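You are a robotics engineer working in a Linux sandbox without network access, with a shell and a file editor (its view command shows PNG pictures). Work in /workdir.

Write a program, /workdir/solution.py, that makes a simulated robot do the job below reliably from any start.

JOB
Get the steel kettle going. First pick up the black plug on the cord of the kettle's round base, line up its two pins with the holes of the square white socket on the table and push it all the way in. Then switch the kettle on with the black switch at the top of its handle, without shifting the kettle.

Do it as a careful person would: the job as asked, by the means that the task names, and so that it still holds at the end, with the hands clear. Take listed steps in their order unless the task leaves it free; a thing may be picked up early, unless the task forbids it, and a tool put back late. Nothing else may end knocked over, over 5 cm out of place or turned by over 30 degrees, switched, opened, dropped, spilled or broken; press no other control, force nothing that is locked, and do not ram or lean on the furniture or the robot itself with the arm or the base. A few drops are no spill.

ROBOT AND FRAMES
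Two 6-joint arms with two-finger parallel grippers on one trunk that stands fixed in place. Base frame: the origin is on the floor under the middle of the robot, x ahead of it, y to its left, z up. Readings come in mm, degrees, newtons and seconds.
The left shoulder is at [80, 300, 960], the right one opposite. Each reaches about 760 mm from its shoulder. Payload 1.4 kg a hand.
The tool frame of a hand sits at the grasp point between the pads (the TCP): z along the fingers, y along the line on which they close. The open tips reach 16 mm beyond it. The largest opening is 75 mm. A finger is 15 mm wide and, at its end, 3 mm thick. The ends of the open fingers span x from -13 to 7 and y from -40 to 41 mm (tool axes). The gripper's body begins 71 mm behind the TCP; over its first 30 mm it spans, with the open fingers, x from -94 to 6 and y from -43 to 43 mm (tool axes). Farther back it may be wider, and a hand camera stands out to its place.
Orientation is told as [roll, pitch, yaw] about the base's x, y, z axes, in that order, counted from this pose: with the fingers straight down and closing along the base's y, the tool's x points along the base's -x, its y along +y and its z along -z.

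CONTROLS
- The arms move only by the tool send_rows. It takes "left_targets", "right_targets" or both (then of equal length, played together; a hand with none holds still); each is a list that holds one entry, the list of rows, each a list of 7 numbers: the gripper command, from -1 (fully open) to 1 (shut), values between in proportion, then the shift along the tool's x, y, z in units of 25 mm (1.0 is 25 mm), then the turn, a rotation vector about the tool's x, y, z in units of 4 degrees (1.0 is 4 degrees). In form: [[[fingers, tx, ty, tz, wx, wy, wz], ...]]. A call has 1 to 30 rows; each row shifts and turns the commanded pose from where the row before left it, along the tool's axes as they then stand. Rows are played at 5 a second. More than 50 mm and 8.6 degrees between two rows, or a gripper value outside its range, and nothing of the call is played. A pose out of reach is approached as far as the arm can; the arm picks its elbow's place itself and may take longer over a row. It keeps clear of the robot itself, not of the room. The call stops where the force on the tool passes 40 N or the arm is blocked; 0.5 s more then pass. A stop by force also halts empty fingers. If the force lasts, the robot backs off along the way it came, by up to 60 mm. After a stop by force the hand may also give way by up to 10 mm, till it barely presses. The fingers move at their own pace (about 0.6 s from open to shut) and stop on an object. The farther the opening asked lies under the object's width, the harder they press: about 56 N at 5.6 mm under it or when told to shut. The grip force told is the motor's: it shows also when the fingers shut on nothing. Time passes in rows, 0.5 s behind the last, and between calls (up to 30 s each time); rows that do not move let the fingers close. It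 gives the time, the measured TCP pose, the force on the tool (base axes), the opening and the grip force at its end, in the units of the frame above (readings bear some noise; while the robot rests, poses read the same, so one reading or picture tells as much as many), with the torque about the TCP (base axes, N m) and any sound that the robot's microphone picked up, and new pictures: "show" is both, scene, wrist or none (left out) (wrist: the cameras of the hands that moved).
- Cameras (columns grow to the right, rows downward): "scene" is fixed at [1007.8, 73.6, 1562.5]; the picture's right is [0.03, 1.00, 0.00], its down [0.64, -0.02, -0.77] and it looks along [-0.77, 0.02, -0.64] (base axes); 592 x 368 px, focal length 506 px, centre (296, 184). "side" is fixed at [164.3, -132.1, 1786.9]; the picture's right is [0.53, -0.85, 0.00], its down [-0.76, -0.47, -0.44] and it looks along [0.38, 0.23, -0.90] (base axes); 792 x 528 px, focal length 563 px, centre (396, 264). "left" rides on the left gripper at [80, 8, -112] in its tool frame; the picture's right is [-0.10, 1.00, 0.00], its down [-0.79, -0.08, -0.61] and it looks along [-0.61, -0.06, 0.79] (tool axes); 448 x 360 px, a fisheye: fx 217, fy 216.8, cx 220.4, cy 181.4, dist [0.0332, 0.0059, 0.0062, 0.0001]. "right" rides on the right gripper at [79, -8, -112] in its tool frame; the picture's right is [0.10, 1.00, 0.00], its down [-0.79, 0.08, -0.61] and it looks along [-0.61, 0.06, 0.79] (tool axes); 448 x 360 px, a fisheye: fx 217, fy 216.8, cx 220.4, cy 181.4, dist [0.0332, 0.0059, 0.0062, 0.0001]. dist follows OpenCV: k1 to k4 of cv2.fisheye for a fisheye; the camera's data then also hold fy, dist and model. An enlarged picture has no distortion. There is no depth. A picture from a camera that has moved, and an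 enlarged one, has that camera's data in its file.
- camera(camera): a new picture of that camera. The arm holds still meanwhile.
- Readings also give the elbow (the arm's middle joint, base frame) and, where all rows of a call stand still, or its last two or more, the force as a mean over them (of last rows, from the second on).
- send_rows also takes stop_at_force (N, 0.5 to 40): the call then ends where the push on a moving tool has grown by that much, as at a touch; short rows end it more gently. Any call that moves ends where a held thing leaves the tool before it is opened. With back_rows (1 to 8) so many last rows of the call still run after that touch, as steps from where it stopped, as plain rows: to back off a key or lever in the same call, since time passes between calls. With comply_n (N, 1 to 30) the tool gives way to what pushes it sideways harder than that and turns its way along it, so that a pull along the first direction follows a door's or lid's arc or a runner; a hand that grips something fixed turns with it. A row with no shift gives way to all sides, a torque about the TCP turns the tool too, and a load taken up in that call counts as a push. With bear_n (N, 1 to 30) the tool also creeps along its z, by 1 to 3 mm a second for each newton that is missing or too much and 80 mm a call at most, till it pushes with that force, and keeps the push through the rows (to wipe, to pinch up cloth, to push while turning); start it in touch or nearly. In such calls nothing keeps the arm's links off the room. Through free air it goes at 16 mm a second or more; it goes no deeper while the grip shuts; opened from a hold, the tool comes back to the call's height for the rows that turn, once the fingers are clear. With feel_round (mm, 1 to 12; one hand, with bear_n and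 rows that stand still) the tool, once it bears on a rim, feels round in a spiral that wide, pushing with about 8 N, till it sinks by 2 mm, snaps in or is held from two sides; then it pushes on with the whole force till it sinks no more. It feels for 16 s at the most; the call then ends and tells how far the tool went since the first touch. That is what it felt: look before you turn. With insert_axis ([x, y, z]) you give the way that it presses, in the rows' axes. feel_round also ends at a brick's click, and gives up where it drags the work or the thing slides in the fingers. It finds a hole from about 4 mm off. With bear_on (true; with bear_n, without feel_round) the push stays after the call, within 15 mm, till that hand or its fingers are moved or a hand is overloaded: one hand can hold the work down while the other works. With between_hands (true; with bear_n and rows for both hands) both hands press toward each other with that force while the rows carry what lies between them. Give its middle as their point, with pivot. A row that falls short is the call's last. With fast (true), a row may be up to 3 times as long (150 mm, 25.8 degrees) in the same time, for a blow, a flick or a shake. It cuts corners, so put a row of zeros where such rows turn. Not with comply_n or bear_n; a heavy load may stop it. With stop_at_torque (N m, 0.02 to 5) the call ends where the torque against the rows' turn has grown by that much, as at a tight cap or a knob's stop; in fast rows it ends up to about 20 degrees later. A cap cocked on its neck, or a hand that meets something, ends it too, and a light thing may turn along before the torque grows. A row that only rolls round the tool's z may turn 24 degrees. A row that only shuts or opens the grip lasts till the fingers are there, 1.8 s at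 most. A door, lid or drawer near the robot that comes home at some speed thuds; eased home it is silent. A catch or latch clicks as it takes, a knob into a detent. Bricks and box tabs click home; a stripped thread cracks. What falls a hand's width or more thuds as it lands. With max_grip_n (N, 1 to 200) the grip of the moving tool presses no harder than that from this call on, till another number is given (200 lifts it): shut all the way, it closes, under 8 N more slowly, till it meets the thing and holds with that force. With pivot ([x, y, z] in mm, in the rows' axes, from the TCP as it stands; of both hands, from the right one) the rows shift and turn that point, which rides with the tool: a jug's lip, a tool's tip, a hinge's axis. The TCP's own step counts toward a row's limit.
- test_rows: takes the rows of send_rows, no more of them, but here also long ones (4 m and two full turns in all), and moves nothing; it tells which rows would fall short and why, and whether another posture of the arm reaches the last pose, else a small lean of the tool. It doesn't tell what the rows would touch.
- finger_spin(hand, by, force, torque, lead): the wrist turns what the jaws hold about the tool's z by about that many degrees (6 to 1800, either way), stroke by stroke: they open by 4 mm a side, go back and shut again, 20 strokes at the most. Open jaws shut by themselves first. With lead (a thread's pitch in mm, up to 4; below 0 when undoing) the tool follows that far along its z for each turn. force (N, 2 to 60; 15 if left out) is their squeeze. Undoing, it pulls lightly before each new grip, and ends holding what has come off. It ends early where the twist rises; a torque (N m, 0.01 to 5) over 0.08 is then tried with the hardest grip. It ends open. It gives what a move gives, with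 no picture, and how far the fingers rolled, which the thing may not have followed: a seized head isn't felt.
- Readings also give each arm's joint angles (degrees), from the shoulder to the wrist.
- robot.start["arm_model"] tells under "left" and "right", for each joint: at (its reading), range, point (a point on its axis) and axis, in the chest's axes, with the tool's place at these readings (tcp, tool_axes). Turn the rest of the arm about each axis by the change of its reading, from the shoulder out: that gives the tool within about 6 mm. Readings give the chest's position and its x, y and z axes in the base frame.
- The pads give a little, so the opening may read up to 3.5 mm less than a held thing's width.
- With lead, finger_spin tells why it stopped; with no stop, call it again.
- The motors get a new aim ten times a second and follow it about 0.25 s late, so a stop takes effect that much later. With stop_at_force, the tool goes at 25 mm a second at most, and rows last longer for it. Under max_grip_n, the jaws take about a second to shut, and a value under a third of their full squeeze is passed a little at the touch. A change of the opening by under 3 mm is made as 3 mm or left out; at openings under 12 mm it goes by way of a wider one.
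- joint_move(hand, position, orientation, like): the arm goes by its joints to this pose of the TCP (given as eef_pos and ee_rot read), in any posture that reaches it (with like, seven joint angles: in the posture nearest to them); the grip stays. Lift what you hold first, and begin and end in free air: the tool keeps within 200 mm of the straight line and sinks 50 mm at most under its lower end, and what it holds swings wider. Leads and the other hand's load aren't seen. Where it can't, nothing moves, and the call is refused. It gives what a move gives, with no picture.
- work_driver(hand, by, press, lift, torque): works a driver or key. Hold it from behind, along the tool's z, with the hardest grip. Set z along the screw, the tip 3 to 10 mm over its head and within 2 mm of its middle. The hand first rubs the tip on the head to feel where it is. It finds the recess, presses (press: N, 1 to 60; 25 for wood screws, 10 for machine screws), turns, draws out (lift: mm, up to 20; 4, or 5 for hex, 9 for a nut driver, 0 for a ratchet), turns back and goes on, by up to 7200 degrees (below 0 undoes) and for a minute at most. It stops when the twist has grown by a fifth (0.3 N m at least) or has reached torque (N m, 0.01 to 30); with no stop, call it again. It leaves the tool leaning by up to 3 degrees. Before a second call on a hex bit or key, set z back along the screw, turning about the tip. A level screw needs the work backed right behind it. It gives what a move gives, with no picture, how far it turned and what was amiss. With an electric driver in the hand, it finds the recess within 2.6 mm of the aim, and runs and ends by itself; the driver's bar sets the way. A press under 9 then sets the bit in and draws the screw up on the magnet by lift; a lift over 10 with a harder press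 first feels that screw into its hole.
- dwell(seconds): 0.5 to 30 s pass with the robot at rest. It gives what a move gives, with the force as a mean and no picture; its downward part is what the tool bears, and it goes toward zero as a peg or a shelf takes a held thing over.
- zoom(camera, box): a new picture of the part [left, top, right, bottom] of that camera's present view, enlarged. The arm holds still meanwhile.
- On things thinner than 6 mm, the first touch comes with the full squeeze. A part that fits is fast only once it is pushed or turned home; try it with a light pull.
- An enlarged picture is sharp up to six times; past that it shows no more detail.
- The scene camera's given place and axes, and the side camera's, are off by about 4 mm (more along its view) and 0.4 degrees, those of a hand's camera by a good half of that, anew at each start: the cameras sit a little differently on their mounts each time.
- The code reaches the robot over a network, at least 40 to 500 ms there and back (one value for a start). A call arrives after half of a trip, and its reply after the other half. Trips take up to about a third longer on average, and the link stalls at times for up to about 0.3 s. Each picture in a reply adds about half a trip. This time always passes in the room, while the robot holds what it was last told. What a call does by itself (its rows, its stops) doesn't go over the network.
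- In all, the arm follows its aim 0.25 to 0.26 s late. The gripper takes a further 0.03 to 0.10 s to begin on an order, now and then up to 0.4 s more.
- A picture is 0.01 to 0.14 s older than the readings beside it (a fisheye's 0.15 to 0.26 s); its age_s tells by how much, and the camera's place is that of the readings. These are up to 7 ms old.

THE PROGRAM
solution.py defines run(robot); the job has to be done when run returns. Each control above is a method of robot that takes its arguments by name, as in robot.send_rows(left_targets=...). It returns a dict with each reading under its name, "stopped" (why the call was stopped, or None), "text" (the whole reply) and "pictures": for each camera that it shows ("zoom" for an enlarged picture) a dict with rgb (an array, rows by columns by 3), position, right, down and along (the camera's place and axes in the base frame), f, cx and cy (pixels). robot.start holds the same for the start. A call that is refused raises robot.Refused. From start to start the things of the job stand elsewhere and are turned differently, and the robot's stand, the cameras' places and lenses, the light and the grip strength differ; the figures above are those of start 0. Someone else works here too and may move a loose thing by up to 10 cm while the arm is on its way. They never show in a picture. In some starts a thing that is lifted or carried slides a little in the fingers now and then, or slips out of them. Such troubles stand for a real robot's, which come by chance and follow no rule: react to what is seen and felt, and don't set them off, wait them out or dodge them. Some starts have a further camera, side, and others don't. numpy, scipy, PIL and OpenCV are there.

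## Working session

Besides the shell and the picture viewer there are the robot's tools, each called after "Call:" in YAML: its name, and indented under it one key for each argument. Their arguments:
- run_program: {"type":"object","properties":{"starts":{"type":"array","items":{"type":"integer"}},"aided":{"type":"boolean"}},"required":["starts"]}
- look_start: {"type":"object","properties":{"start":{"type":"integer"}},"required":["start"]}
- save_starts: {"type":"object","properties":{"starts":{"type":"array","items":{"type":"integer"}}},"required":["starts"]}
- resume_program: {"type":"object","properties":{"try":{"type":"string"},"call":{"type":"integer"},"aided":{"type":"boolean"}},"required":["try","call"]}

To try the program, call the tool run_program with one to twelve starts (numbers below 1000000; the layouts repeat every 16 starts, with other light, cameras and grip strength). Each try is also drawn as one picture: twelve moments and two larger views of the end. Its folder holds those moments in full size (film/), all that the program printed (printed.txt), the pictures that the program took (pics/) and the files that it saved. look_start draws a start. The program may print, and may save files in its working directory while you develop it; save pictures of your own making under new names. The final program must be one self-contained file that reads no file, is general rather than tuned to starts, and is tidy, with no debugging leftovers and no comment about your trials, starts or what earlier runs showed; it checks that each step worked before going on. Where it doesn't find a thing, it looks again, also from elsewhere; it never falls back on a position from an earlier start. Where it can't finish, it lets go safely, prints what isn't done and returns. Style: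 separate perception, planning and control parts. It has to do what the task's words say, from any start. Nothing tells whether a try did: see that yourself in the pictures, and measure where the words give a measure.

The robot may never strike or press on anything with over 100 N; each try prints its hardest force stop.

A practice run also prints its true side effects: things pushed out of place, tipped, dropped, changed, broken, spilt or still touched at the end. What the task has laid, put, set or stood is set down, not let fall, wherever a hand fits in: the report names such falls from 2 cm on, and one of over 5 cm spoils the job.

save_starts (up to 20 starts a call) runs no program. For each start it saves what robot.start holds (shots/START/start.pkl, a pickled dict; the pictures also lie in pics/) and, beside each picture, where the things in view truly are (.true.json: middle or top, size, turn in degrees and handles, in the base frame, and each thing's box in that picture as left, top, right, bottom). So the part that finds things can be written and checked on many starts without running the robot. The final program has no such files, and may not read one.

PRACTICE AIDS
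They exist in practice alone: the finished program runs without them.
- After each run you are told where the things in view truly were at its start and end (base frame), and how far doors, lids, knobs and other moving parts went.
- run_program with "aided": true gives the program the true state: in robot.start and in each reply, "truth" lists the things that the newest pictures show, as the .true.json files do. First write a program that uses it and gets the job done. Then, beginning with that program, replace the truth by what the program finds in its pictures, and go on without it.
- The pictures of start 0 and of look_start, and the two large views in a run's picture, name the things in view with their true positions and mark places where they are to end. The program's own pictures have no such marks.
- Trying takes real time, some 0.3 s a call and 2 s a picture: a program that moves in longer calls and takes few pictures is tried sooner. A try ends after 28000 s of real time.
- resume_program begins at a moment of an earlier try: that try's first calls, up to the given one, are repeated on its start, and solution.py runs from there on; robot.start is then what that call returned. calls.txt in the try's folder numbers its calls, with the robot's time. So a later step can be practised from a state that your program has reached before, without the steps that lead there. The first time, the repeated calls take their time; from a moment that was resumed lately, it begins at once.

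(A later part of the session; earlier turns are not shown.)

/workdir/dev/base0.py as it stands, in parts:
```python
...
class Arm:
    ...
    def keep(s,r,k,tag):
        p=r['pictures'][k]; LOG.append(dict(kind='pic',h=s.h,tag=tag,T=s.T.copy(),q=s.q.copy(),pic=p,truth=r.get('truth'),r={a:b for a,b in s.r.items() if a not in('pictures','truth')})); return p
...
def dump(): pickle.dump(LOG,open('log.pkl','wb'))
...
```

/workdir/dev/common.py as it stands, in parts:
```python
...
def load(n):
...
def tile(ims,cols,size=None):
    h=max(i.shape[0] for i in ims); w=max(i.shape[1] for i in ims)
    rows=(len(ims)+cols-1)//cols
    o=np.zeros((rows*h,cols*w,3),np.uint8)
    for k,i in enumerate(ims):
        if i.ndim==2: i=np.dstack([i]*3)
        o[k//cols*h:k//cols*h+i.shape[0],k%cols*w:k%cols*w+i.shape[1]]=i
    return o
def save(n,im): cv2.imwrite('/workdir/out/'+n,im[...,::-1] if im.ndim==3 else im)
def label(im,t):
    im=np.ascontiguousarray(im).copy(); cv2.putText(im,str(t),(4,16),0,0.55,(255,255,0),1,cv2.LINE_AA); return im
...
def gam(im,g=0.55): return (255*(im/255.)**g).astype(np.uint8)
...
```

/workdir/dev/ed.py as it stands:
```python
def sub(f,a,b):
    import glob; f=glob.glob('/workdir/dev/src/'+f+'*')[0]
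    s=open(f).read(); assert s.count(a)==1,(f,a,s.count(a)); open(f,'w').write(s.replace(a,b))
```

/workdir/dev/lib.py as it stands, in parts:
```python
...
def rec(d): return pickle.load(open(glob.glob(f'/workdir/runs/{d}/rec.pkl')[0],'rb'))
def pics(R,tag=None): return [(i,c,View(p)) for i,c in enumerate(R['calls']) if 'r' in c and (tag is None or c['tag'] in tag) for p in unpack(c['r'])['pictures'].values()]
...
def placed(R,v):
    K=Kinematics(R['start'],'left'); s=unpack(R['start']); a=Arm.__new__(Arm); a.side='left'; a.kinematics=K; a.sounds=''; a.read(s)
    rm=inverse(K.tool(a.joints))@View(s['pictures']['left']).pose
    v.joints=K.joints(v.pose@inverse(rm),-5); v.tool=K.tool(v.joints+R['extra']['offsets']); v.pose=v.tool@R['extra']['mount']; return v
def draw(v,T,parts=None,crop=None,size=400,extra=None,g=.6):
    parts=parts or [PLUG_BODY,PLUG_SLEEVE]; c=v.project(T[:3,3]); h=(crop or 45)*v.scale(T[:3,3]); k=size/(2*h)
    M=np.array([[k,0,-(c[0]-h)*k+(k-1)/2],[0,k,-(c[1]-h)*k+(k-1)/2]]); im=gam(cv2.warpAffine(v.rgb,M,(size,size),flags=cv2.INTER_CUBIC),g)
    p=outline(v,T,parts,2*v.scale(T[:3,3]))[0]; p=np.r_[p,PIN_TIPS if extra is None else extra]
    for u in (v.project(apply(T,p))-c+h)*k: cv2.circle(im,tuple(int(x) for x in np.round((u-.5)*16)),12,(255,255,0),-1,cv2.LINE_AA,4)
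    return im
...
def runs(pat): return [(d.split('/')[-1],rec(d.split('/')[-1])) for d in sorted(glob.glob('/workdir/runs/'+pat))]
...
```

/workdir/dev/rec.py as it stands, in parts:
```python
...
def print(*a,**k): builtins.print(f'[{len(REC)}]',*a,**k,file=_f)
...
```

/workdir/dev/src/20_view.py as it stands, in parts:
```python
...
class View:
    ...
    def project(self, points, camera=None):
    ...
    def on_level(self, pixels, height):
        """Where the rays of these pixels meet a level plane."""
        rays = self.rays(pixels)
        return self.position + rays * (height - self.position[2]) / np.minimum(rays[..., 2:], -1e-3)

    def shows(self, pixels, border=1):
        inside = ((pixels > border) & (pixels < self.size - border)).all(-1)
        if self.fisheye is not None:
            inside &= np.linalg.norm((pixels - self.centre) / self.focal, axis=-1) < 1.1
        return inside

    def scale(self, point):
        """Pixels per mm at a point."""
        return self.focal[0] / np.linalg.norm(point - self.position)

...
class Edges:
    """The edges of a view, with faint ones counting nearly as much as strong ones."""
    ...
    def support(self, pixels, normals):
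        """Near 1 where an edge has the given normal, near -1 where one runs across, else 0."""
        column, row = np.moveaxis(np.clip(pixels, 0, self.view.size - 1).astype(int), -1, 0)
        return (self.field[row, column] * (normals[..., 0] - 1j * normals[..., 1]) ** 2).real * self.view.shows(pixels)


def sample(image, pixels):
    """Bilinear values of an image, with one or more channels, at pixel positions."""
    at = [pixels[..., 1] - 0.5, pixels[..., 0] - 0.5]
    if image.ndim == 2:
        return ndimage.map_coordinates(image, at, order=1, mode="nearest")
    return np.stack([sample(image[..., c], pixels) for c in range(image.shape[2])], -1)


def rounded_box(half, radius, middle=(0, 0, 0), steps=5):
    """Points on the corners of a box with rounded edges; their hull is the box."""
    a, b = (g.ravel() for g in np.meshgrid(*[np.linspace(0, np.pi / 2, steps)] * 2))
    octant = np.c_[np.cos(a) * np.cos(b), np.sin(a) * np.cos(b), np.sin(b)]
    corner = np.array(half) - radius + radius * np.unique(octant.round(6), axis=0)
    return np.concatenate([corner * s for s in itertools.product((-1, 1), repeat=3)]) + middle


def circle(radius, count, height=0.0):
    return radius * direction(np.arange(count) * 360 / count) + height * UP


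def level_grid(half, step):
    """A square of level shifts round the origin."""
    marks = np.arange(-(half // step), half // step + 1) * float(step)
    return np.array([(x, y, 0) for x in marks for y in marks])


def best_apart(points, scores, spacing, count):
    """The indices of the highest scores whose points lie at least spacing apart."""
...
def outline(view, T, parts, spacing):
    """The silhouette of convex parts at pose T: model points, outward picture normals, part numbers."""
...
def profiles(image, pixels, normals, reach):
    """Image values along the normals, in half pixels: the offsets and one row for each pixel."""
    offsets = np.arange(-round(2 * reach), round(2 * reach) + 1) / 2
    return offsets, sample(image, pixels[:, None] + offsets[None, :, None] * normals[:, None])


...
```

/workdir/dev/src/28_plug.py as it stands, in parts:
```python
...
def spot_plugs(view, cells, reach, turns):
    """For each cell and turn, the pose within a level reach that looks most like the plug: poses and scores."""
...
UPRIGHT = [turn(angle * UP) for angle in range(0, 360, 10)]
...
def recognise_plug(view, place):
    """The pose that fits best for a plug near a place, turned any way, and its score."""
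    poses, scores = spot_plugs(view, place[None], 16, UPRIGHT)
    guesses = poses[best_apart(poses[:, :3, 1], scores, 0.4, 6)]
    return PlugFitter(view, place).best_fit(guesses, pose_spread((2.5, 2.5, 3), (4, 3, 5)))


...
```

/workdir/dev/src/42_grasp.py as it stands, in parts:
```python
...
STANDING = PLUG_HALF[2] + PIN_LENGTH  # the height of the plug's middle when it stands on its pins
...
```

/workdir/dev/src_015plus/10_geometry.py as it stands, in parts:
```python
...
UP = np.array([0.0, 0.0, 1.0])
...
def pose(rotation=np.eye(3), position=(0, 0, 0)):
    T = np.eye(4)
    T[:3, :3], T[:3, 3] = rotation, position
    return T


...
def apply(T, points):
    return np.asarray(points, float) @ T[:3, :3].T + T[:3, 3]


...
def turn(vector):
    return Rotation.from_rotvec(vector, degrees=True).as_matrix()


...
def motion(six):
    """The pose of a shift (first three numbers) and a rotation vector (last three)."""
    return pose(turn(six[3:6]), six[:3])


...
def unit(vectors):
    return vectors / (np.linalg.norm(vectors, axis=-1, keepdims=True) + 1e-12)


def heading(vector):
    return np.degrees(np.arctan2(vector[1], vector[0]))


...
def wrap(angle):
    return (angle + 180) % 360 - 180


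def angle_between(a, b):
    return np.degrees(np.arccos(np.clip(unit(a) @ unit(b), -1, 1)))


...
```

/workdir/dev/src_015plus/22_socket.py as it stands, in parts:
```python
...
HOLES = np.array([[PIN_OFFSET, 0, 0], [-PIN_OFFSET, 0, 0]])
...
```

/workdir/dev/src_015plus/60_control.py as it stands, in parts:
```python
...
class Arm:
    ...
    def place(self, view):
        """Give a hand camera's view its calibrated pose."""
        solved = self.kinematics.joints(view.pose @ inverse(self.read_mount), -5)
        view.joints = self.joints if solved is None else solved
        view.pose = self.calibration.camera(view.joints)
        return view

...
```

View /workdir/out/a.png

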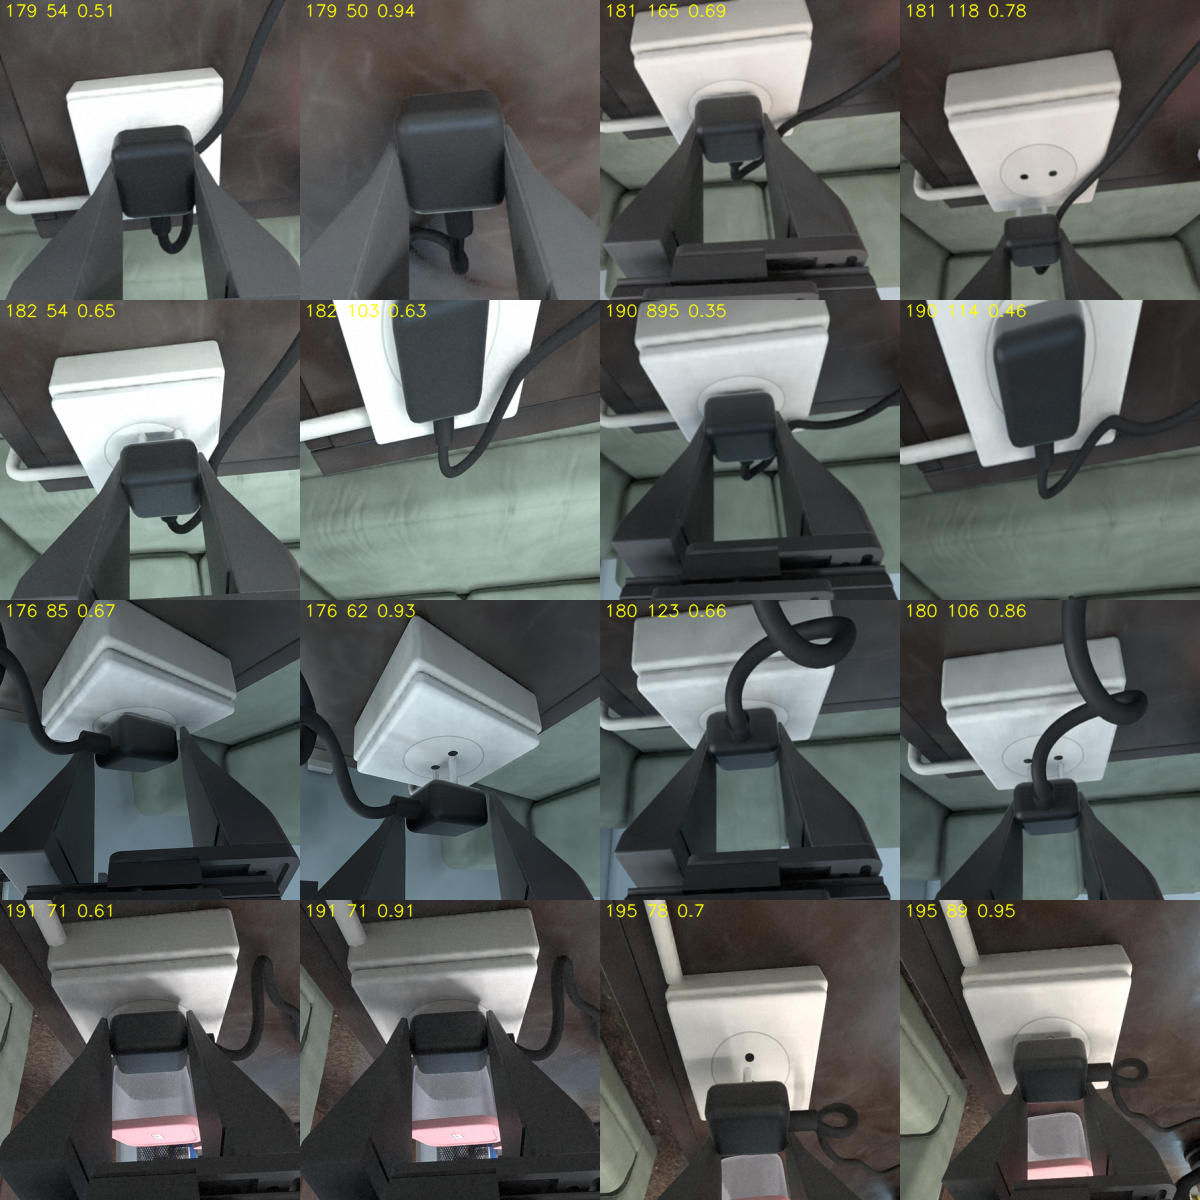

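```bash
cd /workdir/dev; cat >> lib.py <<'EOF'
def tplug(R,i):
    "true plug (centre in the calibrated frame, yaw, tilt) in call i"
    so=[t for t in R['start']['truth'] if t['name']=='socket'][0]; S=R['extra']['S']; a=(heading(S[:3,0])-45+90)%180-90
    E=pose(turn(a*UP),S[:3,3])@pose(position=-np.r_[so['centre'][:2],757.2])
    for t in R['calls'][i]['r'].get('truth') or []:
        if t['name']=='kettle base plug': return apply(E,t['centre']),t.get('yaw',0),t.get('tilt',0)
def dataset(pat,tags,wide):
    out=[]
    for d,R in runs(pat):
        for i,c,v in pics(R,tags):
            if c['name']!='zoom': continue
            v=placed(R,v); t=tplug(R,i); prev=R['calls'][i-1]['name']
            if (c['tag']=='tile' and prev!='zoom')!=wide: continue
            if t is not None and not v.shows(v.project(t[0]),v.size[0]*(.1 if wide else .3)): t=None
            out.append((d[9:],i,v,t,R['extra']['S'][2,3]-37.2))
    return out
EOF
cat > t.py <<'EOF'
from lib import *
import time
D=[e for e in dataset('01[5-7]_*',['tile'],True) if e[3] is not None and e[3][0][2]-e[4]<30]
seen={}; ims=[]; keep=[]
for d,i,v,t,z in D:
    k=(d,tuple(t[0].round(-1)),tuple((v.position/60).round()))
    if k in seen: continue
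    seen[k]=1; keep.append((d,i,v,t,z))
    tile_=v.on_level(v.size/2,z+STANDING); t0=time.time()
    poses,scores=spot_plugs(v,tile_+level_grid(100,50),24,UPRIGHT); b=best_apart(poses[:,:3,3],scores,30,8)
    rank=[k for k,j in enumerate(b) if np.linalg.norm(poses[j,:3,3]-t[0])<28]
    im=gam(cv2.resize(v.rgb,(250,250),interpolation=cv2.INTER_AREA),.7); cv2.circle(im,tuple((v.project(t[0])/v.size*250).astype(int).tolist()),34,(0,255,0),1)
    for j in b[:3]: cv2.circle(im,tuple((v.project(poses[j,:3,3])/v.size*250).astype(int).tolist()),2,(255,0,0),-1)
    ims.append(label(im,f'{d} {i} t{t[2]} r{rank[:1]}')); print(d,i,t[2],rank[:1],scores[b][:4],(t[0]-tile_)[:2].round(),round(time.time()-t0,1))
save('a.png',tile(ims[:36],6))
EOF
python t.py
```

```text
160 33 1 [0] [0.52 0.39 0.38 0.33] [43. 46.] 3.0
160 62 70 [3] [0.38 0.34 0.31 0.3 ] [12. 20.] 2.9
160 67 70 [] [0.34 0.33 0.33 0.31] [148.  15.] 2.9
160 79 70 [0] [0.47 0.44 0.36 0.33] [  16. -114.] 2.9
161 33 3 [0] [0.67 0.4  0.34 0.31] [-43. -40.] 3.0
161 38 3 [0] [0.58 0.31 0.3  0.29] [ 90. -47.] 2.9
161 60 2 [0] [0.55 0.39 0.34 0.33] [ 21. -14.] 2.9
162 33 1 [0] [0.62 0.34 0.33 0.3 ] [ 68. -35.] 3.0
166 33 2 [7] [0.29 0.21 0.2  0.2 ] [  37. -133.] 2.9
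166 61 45 [0] [0.37 0.32 0.3  0.3 ] [ -1. -47.] 3.0
166 66 45 [0] [0.46 0.32 0.32 0.29] [135. -53.] 3.0
166 71 45 [1] [0.3  0.25 0.24 0.22] [-5. 87.] 2.9
169 37 1 [0] [0.54 0.32 0.32 0.31] [  8. 101.] 2.9
169 52 1 [0] [0.61 0.34 0.32 0.29] [ 12. -28.] 2.9
170 33 0 [2] [0.34 0.31 0.3  0.25] [ 9. 57.] 2.8
179 33 1 [0] [0.58 0.36 0.34 0.29] [-48.  14.] 2.9
179 65 58 [1] [0.36 0.35 0.34 0.31] [ 31. -35.] 2.9
179 70 58 [] [0.38 0.32 0.3  0.28] [162. -43.] 3.0
179 75 58 [0] [0.55 0.53 0.41 0.4 ] [24. 98.] 3.1
179 85 58 [6] [0.25 0.25 0.21 0.2 ] [-106.  -34.] 3.0
181 67 2 [0] [0.54 0.44 0.38 0.36] [-21.  44.] 3.1
181 91 2 [0] [0.39 0.28 0.26 0.22] [25. -9.] 3.0
182 33 2 [] [0.42 0.33 0.32 0.29] [  36. -133.] 3.0
190 37 1 [0] [0.77 0.4  0.38 0.36] [11. 16.] 2.8
176 33 1 [0] [0.33 0.29 0.26 0.22] [41. 46.] 2.8
180 39 1 [0] [0.6  0.43 0.4  0.39] [ 5. 66.] 2.8
180 83 2 [0] [0.57 0.44 0.43 0.32] [ 45. -23.] 2.8
191 33 3 [0] [0.61 0.38 0.36 0.3 ] [ -1. -85.] 2.8
195 33 1 [0] [0.62 0.35 0.33 0.29] [-47.  16.] 2.8
195 45 1 [0] [0.65 0.36 0.36 0.31] [ 24. -17.] 2.8
```

View /workdir/out/a.png

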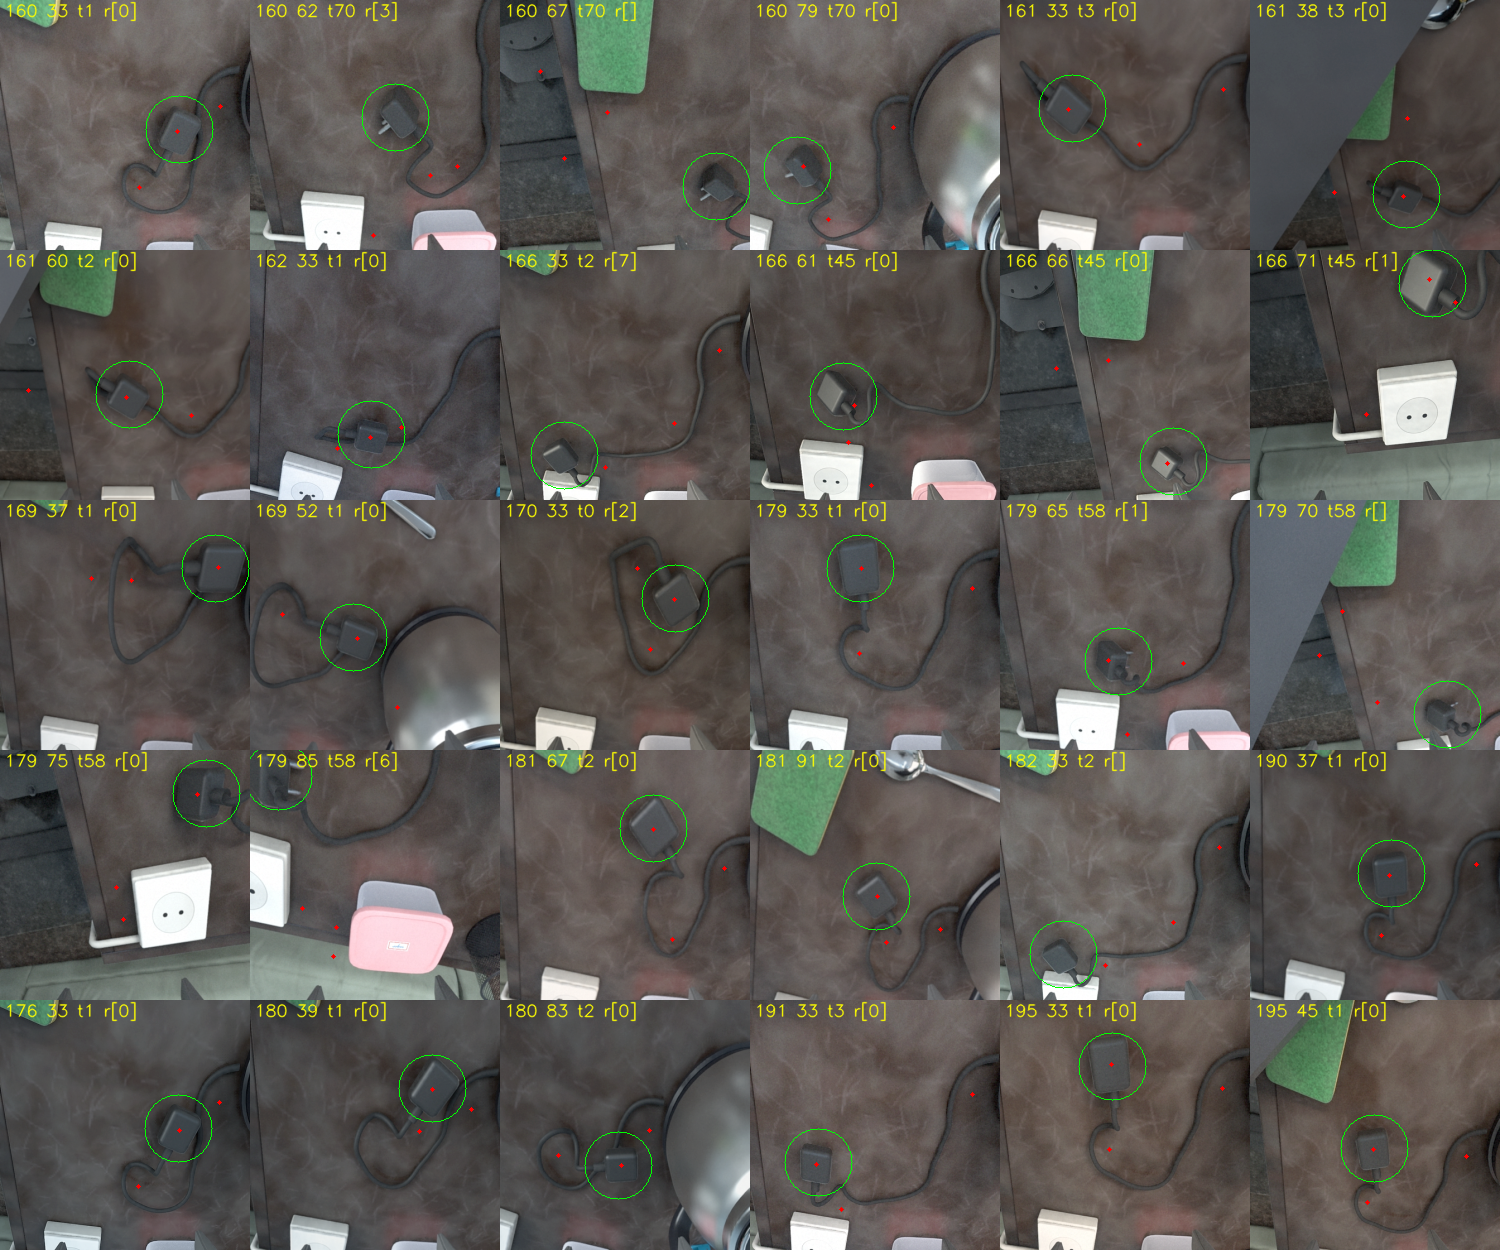

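```bash
cd /workdir/dev; grep -A22 "no room" ../runs/017_start180/log.txt | cut -c1-170; grep -m8 tile ../runs/015_start161/log.txt;  grep -m8 tile ../runs/015_start169/log.txt
```

```text
[56] Trying again: there is no room to carry the plug.
[60]    refit 0.97 [430.71  83.49 814.38] [  -1.77    2.7  -134.47] [ 0.7  0.2 -0.7 -0.6  1.9  0.6] {'centre': [413.0, 84.0, 804.0], 'yaw': -133.0, 'tilt': 3}
[60] carried 135 lean 26 pad [0.  1.  0.4] sag [-0.  -0.4 -0.2 -0.3 -1.  -0.2]
[70]    tile [433.06  80.54 753.49] candidate [415.06 136.54 753.49] 0.36
[71]    tile [433.06  80.54 753.49] candidate [533.06  -1.46 753.49] 0.54
[72]    tile [433.06  80.54 753.49] candidate [423.06 176.54 753.49] 0.31
[75]    tile [293.06  80.54 753.49] candidate [417.06 126.54 753.49] 0.52
[76]    tile [293.06  80.54 753.49] candidate [317.06 -43.46 753.49] 0.6
[77]    tile [293.06  80.54 753.49] candidate [215.06  64.54 753.49] 0.59
[80]    tile [433.06 -59.46 753.49] candidate [437.06 -79.46 753.49] 0.62
[81]    tile [433.06 -59.46 753.49] candidate [ 463.06 -105.46  753.49] 0.6
[82]    tile [433.06 -59.46 753.49] candidate [407.06 -49.46 753.49] 0.59
[85]    tile [433.06 220.54 753.49] candidate [447.06 210.54 753.49] 0.89
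[87]    plug 0.89 [449.12 207.19 749.68] [ -0.79   0.53 -15.74]  {'centre': [429.0, 204.0, 741.0], 'yaw': -16.0, 'tilt': 2}
[89]    plug 0.85 [447.88 208.97 752.56] [ -2.46  -3.84 -15.72]  {'centre': [429.0, 204.0, 741.0], 'yaw': -16.0, 'tilt': 2}
[89] grasp 36 yaw 0 lean 36
[92]    refit 0.93 [447.36 208.22 752.7 ] [ -1.57   0.35 -16.18] [-1.1 -0.2  1.6  0.   2.  -0.4] {'centre': [429.0, 204.0, 741.0], 'yaw': -16.0, 'tilt': 2}
[94]    refit 0.93 [447.98 207.05 752.27] [ -1.45   0.16 -16.58] [ 0.9 -0.9 -0.4  0.1 -0.2 -0.4] {'centre': [429.0, 204.0, 741.0], 'yaw': -16.0, 'tilt': 2}
[96]    refit 0.96 [447.62 206.18 751.81] [ -2.18   0.05 -16.63] [-0.1 -0.9 -0.5 -0.7 -0.1 -0.1] {'centre': [429.0, 204.0, 741.0], 'yaw': -16.0, 'tilt': 2}
[98]    refit 0.92 [446.68 206.61 752.05] [ -1.99   0.25 -16.95] [-1.   0.1  0.2  0.2  0.2 -0.3] {'centre': [428.0, 205.0, 742.0], 'yaw': -16.0, 'tilt': 2}
[98] held 35.5 [ 0.1 -0.9  1.2 -0.6 -0.4 -0.4]
[101]    refit 0.93 [480.83 -29.54 805.38] [  -3.36    0.49 -134.15] [ 0.4  0.5  0.1 -0.2  0.   0.5] {'centre': [462.0, -27.0, 792.0], 'yaw': -133.0, 'tilt': 4}
[101] carried 135 lean 37 pad [-0.5  0.5 -1.3] sag [ 0.3 -0.6 -0.8 -1.8 -1.1  0.3]
[35]    tile [338.03 146.87 751.44] candidate [268.03 124.87 751.44] 0.7
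[36]    tile [338.03 146.87 751.44] candidate [344.03 260.87 751.44] 0.25
[37]    tile [338.03 146.87 751.44] candidate [348.03 162.87 751.44] 0.31
[40]    tile [198.03 146.87 751.44] candidate [268.03 122.87 751.44] 0.92
[62]    tile [269.55 120.78 751.44] candidate [269.55 124.78 751.44] 0.9
[39]    tile [394.79 128.54 752.56] candidate [378.79 246.54 752.56] 0.65
[40]    tile [394.79 128.54 752.56] candidate [452.79  22.54 752.56] 0.41
[41]    tile [394.79 128.54 752.56] candidate [390.79 146.54 752.56] 0.41
[44]    tile [254.79 128.54 752.56] candidate [210.79  68.54 752.56] 0.59
[45]    tile [254.79 128.54 752.56] candidate [296.79   6.54 752.56] 0.66
[46]    tile [254.79 128.54 752.56] candidate [356.79 166.54 752.56] 0.39
[49]    tile [394.79 -11.46 752.56] candidate [438.79 -81.46 752.56] 0.7
[50]    tile [394.79 -11.46 752.56] candidate [ 386.79 -111.46  752.56] 0.62
```

```bash
cd /workdir/dev; cat > mkds.py <<'EOF'
import sys
from lib import *
D=dataset(sys.argv[1],['tile','plug'],False); seen={}; out=[]
for d,i,v,t,z in D:
    p=v.on_level(v.size/2,z+STANDING); k=(d,tuple((p/25).round()),tuple((v.position/60).round()))
    if k in seen: continue
    seen[k]=1
    if t is not None and np.linalg.norm(v.project(t[0])-v.size/2)>30*v.scale(p): continue
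    out.append((d,i,v,t,z,p))
pickle.dump(out,open('/tmp/ds.pkl','wb')); print(len(out),sum(e[3] is not None for e in out),sum(e[3] is not None and e[3][2]>20 for e in out))
EOF
python mkds.py '01[5-7]_*'; cat > ev.py <<'EOF'
import sys,time,os
os.environ['OMP_NUM_THREADS']=os.environ['OPENBLAS_NUM_THREADS']='1'
from lib import *
from multiprocessing import Pool
cv2.setNumThreads(1)
D=pickle.load(open('/tmp/ds.pkl','rb')); kinds=sys.argv[1]
kind=lambda e:'n' if e[3] is None else 't' if e[3][2]>15 else 's' if e[3][0][2]-e[4]>30 else 'u'
D=[e for e in D if kind(e) in kinds]
def f(k):
    d,i,v,t,z,p=D[k]; t0=time.time(); T,s=recognise_plug(v,p); return T,s,time.time()-t0
with Pool(2) as P: Rs=P.map(f,range(len(D)),1)
ims=[]
for K in kinds:
    E=[(e,r) for e,r in zip(D,Rs) if kind(e)==K]; sc=[]
    for (d,i,v,t,z,p),(T,s,dt) in sorted(E,key=lambda x:x[1][1]*(-1 if K=='n' else 1)):
        tilt=angle_between(T[:3,2],UP); ok=t is not None and abs(tilt-t[2])<12 and abs(wrap(heading(T[:3,0])-t[1]))<(10 if K!='t' else 25)
        sc.append(f'{s:.2f}'[1:]+('' if ok or K=='n' else '!'))
        if (K=='n' and len(sc)<9) or (K!='n' and (not ok or s<.8 or K=='t')): ims.append(label(draw(v,T,size=190),f'{K} {d} {i} {s:.2f} {tilt:.0f}/{t[2] if t else ""}'))
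    print(K,len(E),round(np.mean([r[2] for e,r in E]),1),'s',' '.join(sc[:50]))
if ims: save('a.png',tile(ims[:40],8))
EOF
python ev.py u
```

```text
668 75 11
u 56 0.2 s .65 .73 .80 .82 .84 .84 .85 .85 .86 .86 .87 .87 .87 .88 .88 .88 .88 .89 .89 .89 .89 .89 .89 .89 .90 .90 .90 .90 .90 .90 .90 .90 .91 .91 .91 .92 .92 .92 .92 .92 .93 .93 .93 .93 .93 .94 .94 .94 .94 .95
```

View /workdir/out/a.png

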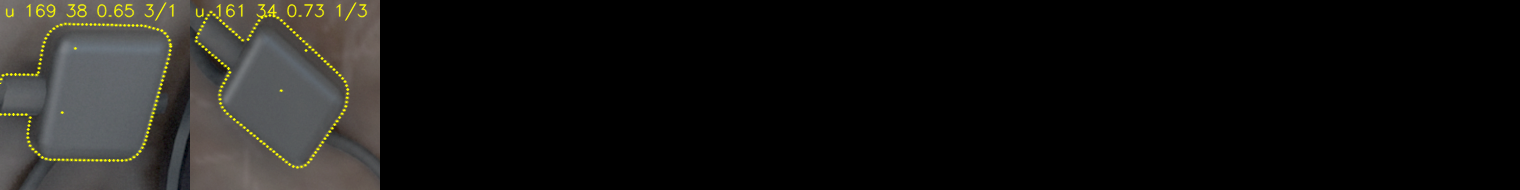

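```bash
cd /workdir/dev; cat > src/28_plug.py <<'EOF'


# ---- The plug. Its frame: origin in the body's middle, x along the pins' line, pins down, cord toward -y.

PLUG_HALF = np.array([18.0, 20.0, 12.0])
PIN_LENGTH = 19.0
STANDING = PLUG_HALF[2] + PIN_LENGTH  # the height of the plug's middle when it stands on its pins
PIN_TIPS = HOLES - STANDING * UP
PLUG_BODY = rounded_box(PLUG_HALF - 0.2, 6.1)  # blur eats a little into a dark thing's outline
PLUG_SLEEVE = np.r_[circle(5.4, 16, -20), circle(5.4, 16, -34)][:, [0, 2, 1]] + 2.4 * UP
PLUG_SHELL = [PLUG_BODY, PLUG_SLEEVE]
WHOLE_PLUG = PLUG_SHELL + [tip + np.r_[circle(2.3, 8), circle(2.3, 8, PIN_LENGTH)] for tip in PIN_TIPS]
GOOD_FIT = 0.75


def plug_turns(step, rolls, pitches):
    angles = list(itertools.product(rolls, pitches, range(0, 360, step)))
    return Rotation.from_euler("yxz", angles, degrees=True).as_matrix()


UPRIGHT = plug_turns(10, [0], [0])
TIPPED = plug_turns(15, range(-80, 90, 20), range(-60, 61, 20))  # the shell looks alike upside down


def silhouette_scores(edges, T, shifts):
    """How well the plug's silhouette lies on edges, for the pose T moved by each of the shifts."""
    view = edges.view
    points, normals = outline(view, T, PLUG_SHELL, 3 * view.scale(T[:3, 3]))
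    return edges.support(view.project(apply(T, points) + shifts[:, None]), normals).mean(1)


def blackness(view, places):
    """1 where the view is dark and hardly tinted round a place, falling to 0 where it isn't."""
    tones = np.median(sample(view.tones(2), view.project(places[..., None, :] + circle(8, 8))), axis=-2)
    bright, tint = tones[..., 0], np.linalg.norm(tones[..., 1:], axis=-1)
    return np.clip((190 - bright) / 40, 0, 1) * np.clip((0.6 - tint / bright) / 0.2, 0, 1)


def spot_plugs(view, cells, reach, turns):
    """For each cell and turn, the pose within a level reach that looks most like the plug: poses and scores."""
    scale = view.scale(cells.mean(0))
    edges, shifts = Edges(view, 0.7 * scale, 0.65 * scale, faint=0.04), level_grid(reach, 2)
    poses, best = [], []
    for cell, black in zip(cells, blackness(view, cells[:, None] + shifts)):
        for rotation in turns:
            scores = silhouette_scores(edges, pose(rotation, cell), shifts) * black
            poses.append(pose(rotation, cell + shifts[scores.argmax()]))
            best.append(scores.max())
    return np.array(poses), np.array(best)


def pose_spread(shifts, turns, axes=np.eye(3)):
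    """How far a pose may be off along and about some axes: one motion vector for each."""
    return np.kron(np.eye(2), axes.T) * np.r_[shifts, turns][:, None]


class PlugFitter:
    """Fits the plug's silhouette in one enlarged view.

    Only sharp edges count: grain, shadows and highlights are soft.
    """

    def __init__(self, view, near, parts):
        self.view, self.scale, self.parts = view, view.scale(near), parts
        self.tones = view.tones(max(0.22 * self.scale, 0.8))
        self.random = np.random.default_rng(0)

    def strips(self, T, reach):
        """Across each outline point: the offsets (mm), how edge-like each is, and the point's shift with the pose."""
        view, scale = self.view, self.scale
        points, normals = outline(view, T, self.parts, 1.6 * scale)
        pixels = view.project(apply(T, points))
        along = normals[:, ::-1] * (scale, -scale)
        rows = [profiles(self.tones, pixels + t * along, normals, reach * scale) for t in np.linspace(-1.5, 1.5, 5)]
        values = np.mean([row[1] for row in rows], axis=0)
        slope = 2 * scale * np.gradient(values, axis=1)
        slope -= ndimage.median_filter(slope, (1, int(5 * scale) | 1, 1), mode="mirror")
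        steps = np.linalg.norm(slope, axis=-1) / values[..., :1].mean(1)
        strongest = ndimage.maximum_filter1d(steps, int(3 * scale) | 1, axis=1)
        edginess = steps ** 2 / (strongest ** 2 + 0.04 ** 2) * view.shows(pixels, 3)[:, None]
        moves = [((view.project(apply(T @ motion(0.01 * e), points)) - pixels) * normals).sum(1) for e in np.eye(6)]
        return rows[0][0] / scale, edginess, np.array(moves) / (0.01 * scale)

    def fit(self, guess, spread):
        """The best pose within about a spread of a guess, and the share of its outline on edges."""
        mean, shape = np.zeros(6), np.eye(6)
        for reach, blurs in ((7, (0.9, 0.8, 0.7, 0.5)), (3, (0.5, 0.35, 0.25)), (2, (0.15, 0.1, 0.1))):
            centre = mean
            offsets, edginess, moves = self.strips(guess @ motion(centre @ spread), reach)
            step, moves = offsets[1] - offsets[0], spread @ moves
            for blur in blurs:
                widened = ndimage.maximum_filter1d(edginess, int(blur / step) | 1)
                table = ndimage.gaussian_filter1d(widened, blur / step)
                table[:, [0, -1]] = 0
                trials = self.random.multivariate_normal(mean, shape, 800)
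                at = np.clip(np.rint(((trials - centre) @ moves - offsets[0]) / step), 0, len(offsets) - 1).astype(int)
                scores = table[np.arange(len(table)), at].mean(1) - 0.002 * (trials ** 2).sum(1)
                best = trials[np.argsort(-scores)[:30]]
                mean, shape = best.mean(0), 1.5 * np.cov(best.T)
        T = guess @ motion(mean @ spread)
        offsets, edginess, _ = self.strips(T, 2)
        return T, edginess[:, np.abs(offsets) < 0.4].max(1).mean() - 0.002 * (mean ** 2).sum()

    def free_fit(self, guess):
        """The fit for a rough guess; its distance from the camera is least sure."""
        return self.fit(guess, pose_spread((2, 2, 6), (5, 5, 5), guess[:3, :3].T @ self.view.pose[:3, :3]))


def best_of(fits):
    return max(fits, key=lambda fit: fit[1])


def recognise_plug(view, place):
    """The pose that fits best for a plug near a place, standing or lying any way, and its score."""
    fitter = PlugFitter(view, place, WHOLE_PLUG)

    def likely(turns, count):
        poses, scores = spot_plugs(view, place[None], 16, turns)
        return poses[best_apart(poses[:, :3, :3].reshape(-1, 9), scores, 0.6, count)]

    standing = best_of(map(fitter.free_fit, likely(UPRIGHT, 6)))
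    if standing[1] > 0.85:
        return standing
    fits = sorted(map(fitter.free_fit, likely(TIPPED, 30)), key=lambda fit: -fit[1])
    lying = best_of(fitter.free_fit(T @ pose(turn([0, roll, 0]))) for T, _ in fits[:6] for roll in (-12, 0, 12, 180))
    return lying if lying[1] > standing[1] + 0.03 else standing


def refit_plug(view, guess, spread):
    """The fit for a plug whose pose is about known; it may have tipped about the spread's first axis."""
    fitter = PlugFitter(view, guess[:3, 3], PLUG_SHELL)
    return best_of(fitter.fit(guess @ motion(angle * unit(spread[3])), spread) for angle in (-16, -8, 0, 8, 16))
EOF
cat > t.py <<'EOF'
from ed import sub
sub('20','model points, outward picture normals, part numbers.','model points and outward picture normals.')
sub('20','points, normals, owners = [], [], []','points, normals = [], []')
sub('20','''        owners.append(np.full(free.sum(), k))
    return np.concatenate(points), np.concatenate(normals), np.concatenate(owners)''','''    return np.concatenate(points), np.concatenate(normals)''')
sub('22','points, normals, _ = outline','points, normals = outline')
sub('42','''STANDING = PLUG_HALF[2] + PIN_LENGTH  # the height of the plug's middle when it stands on its pins
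''','')
EOF
python t.py; sed -i 's/parts=parts or \[PLUG_BODY,PLUG_SLEEVE\]/parts=parts or WHOLE_PLUG/' lib.py; sed -i "s/^D=\[e for e in D if kind(e) in kinds\]/D=[e for k,e in enumerate(D) if kind(e) in kinds and (kind(e)!='n' or k%int((sys.argv+[8])[2])==0)]/" ev.py; time python ev.py utsn
```

```text
u 56 1.0 s .65 .80 .81 .82 .82 .84 .84 .84 .85 .85 .85 .85 .86 .86 .86 .87 .87 .88 .88 .88 .89 .89 .89 .90 .90 .90 .90 .90 .90 .90 .90 .91 .91 .91 .91 .91 .91 .92 .92 .92 .93 .93 .93 .93 .93 .93 .94 .94 .94 .94
t 11 4.0 s .60! .77 .80 .82 .87 .88 .88 .89 .90 .91 .92
s 8 5.2 s .58! .73 .79 .91! .92 .93 .95! .95!
n 72 5.1 s .81 .72 .72 .72 .69 .68 .66 .66 .65 .64 .64 .64 .63 .63 .62 .62 .61 .60 .60 .60 .60 .59 .59 .58 .57 .57 .57 .57 .57 .55 .54 .54 .54 .54 .54 .53 .53 .53 .52 .52 .52 .52 .51 .51 .51 .51 .50 .49 .49 .49
real	4m14.839s
user	8m19.930s
sys	0m1.036s
```

View /workdir/out/a.png

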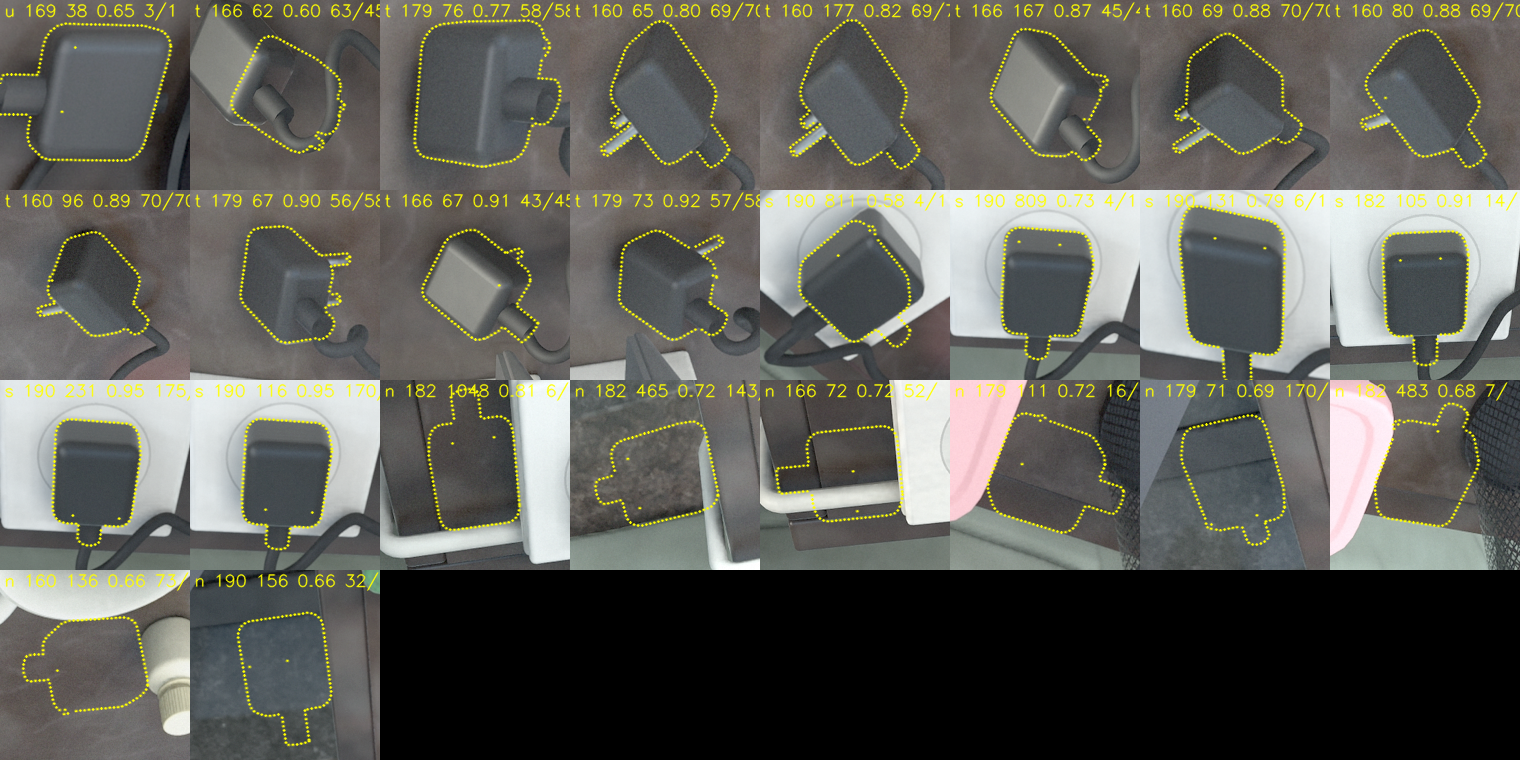

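```bash
cd /workdir/dev; cat > t.py <<'EOF'
from lib import *
for d in sorted(glob.glob('/workdir/runs/*/rec.pkl')):
    R=pickle.load(open(d,'rb')); last={t['name']:np.array(t['centre']) for t in R['start'].get('truth',[]) if 'centre' in t}; o=[]; closed=False
    for i,c in enumerate(R['calls']):
        if 'r' not in c: continue
        closed|=c['r'].get('left_opening',75)<58
        if not c['r']['pictures']: continue
        for t in c['r'].get('truth') or []:
            if 'cord' in t['name'] or 'centre' not in t or ('plug' in t['name'] and closed): continue
            v=np.array(t['centre'])
            if t['name'] in last and np.abs(v-last[t['name']]).max()>12: o.append((i,c.get('tag'),t['name'],(v-last[t['name']]).tolist()))
            last[t['name']]=v
    print(d.split('/')[-2],o[:2] if o else '',end='; ')
EOF
python t.py; grep -h -B1 -A1 "left the tool" ../runs/01*/log.txt | cut -c1-330 | head -12
```

```text
006_start5 ; 006_start7 ; 007_start5 ; 007_start7 ; 008_start13 ; 008_start5 ; 009_start13 ; 009_start5 ; 009_start7 ; 010_start7 ; 010_start8 ; 011_start7 ; 012_start33 ; 012_start38 ; 013_start105 ; 013_start124 ; 013_start142 ; 013_start50 ; 013_start67 ; 013_start85 ; 014_start5 ; 014_start7 ; 015_start160 ; 015_start161 ; 015_start162 ; 015_start166 ; 015_start169 ; 015_start170 ; 016_start179 ; 016_start181 [(117, 'peck', 'kettle switch', [23.0, 0.0, 0.0]), (117, 'peck', 'steel kettle', [8.0, -21.0, 0.0])]; 016_start182 [(56, 'peck', 'kettle switch', [26.0, 0.0, 0.0]), (56, 'peck', 'steel kettle', [11.0, -23.0, 0.0])]; 016_start190 [(58, 'peck', 'kettle switch', [25.0, -1.0, 0.0]), (58, 'peck', 'steel kettle', [9.0, -25.0, 0.0])]; 017_start176 ; 017_start180 ; 017_start191 ; 017_start195 ; [49] held 35.3 [0.34 2.75 0.22 2.68 0.38 0.33]
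[50] NOTE stopped in row 8 (left hand): the held thing left the tool; the commanded pose is now the measured one ['stopped in row 8 (left hand): the held thing left the tool; the commanded pose is now the measured one']
[50] Trying again: stopped in row 8 (left hand): the held thing left the tool; the commanded pose is now the measured one.
[57]    plug 0.5 [397.91 189.19 812.4 ] [   2.52    1.66 -147.88]  {'centre': [413.0, 182.0, 741.0], 'yaw': -136.0, 'tilt': 1}
--
[53] held 35.3 [ 1.8  0.6  2.6 -0.9  0.9  0.3]
[54] NOTE stopped in row 7 (left hand): the held thing left the tool; the commanded pose is now the measured one ['stopped in row 7 (left hand): the held thing left the tool; the commanded pose is now the measured one']
[54] Trying again: stopped in row 7 (left hand): the held thing left the tool; the commanded pose is now the measured one.
[62]    tile [269.55 120.78 751.44] candidate [269.55 124.78 751.44] 0.9
--
[84] held 35.3 [-0.6 -0.5 -0.5 -0.3  0.8 -0.8]
[85] NOTE stopped in row 5 (left hand): the held thing left the tool; the commanded pose is now the measured one ['stopped in row 5 (left hand): the held thing left the tool; the commanded pose is now the measured one']
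```

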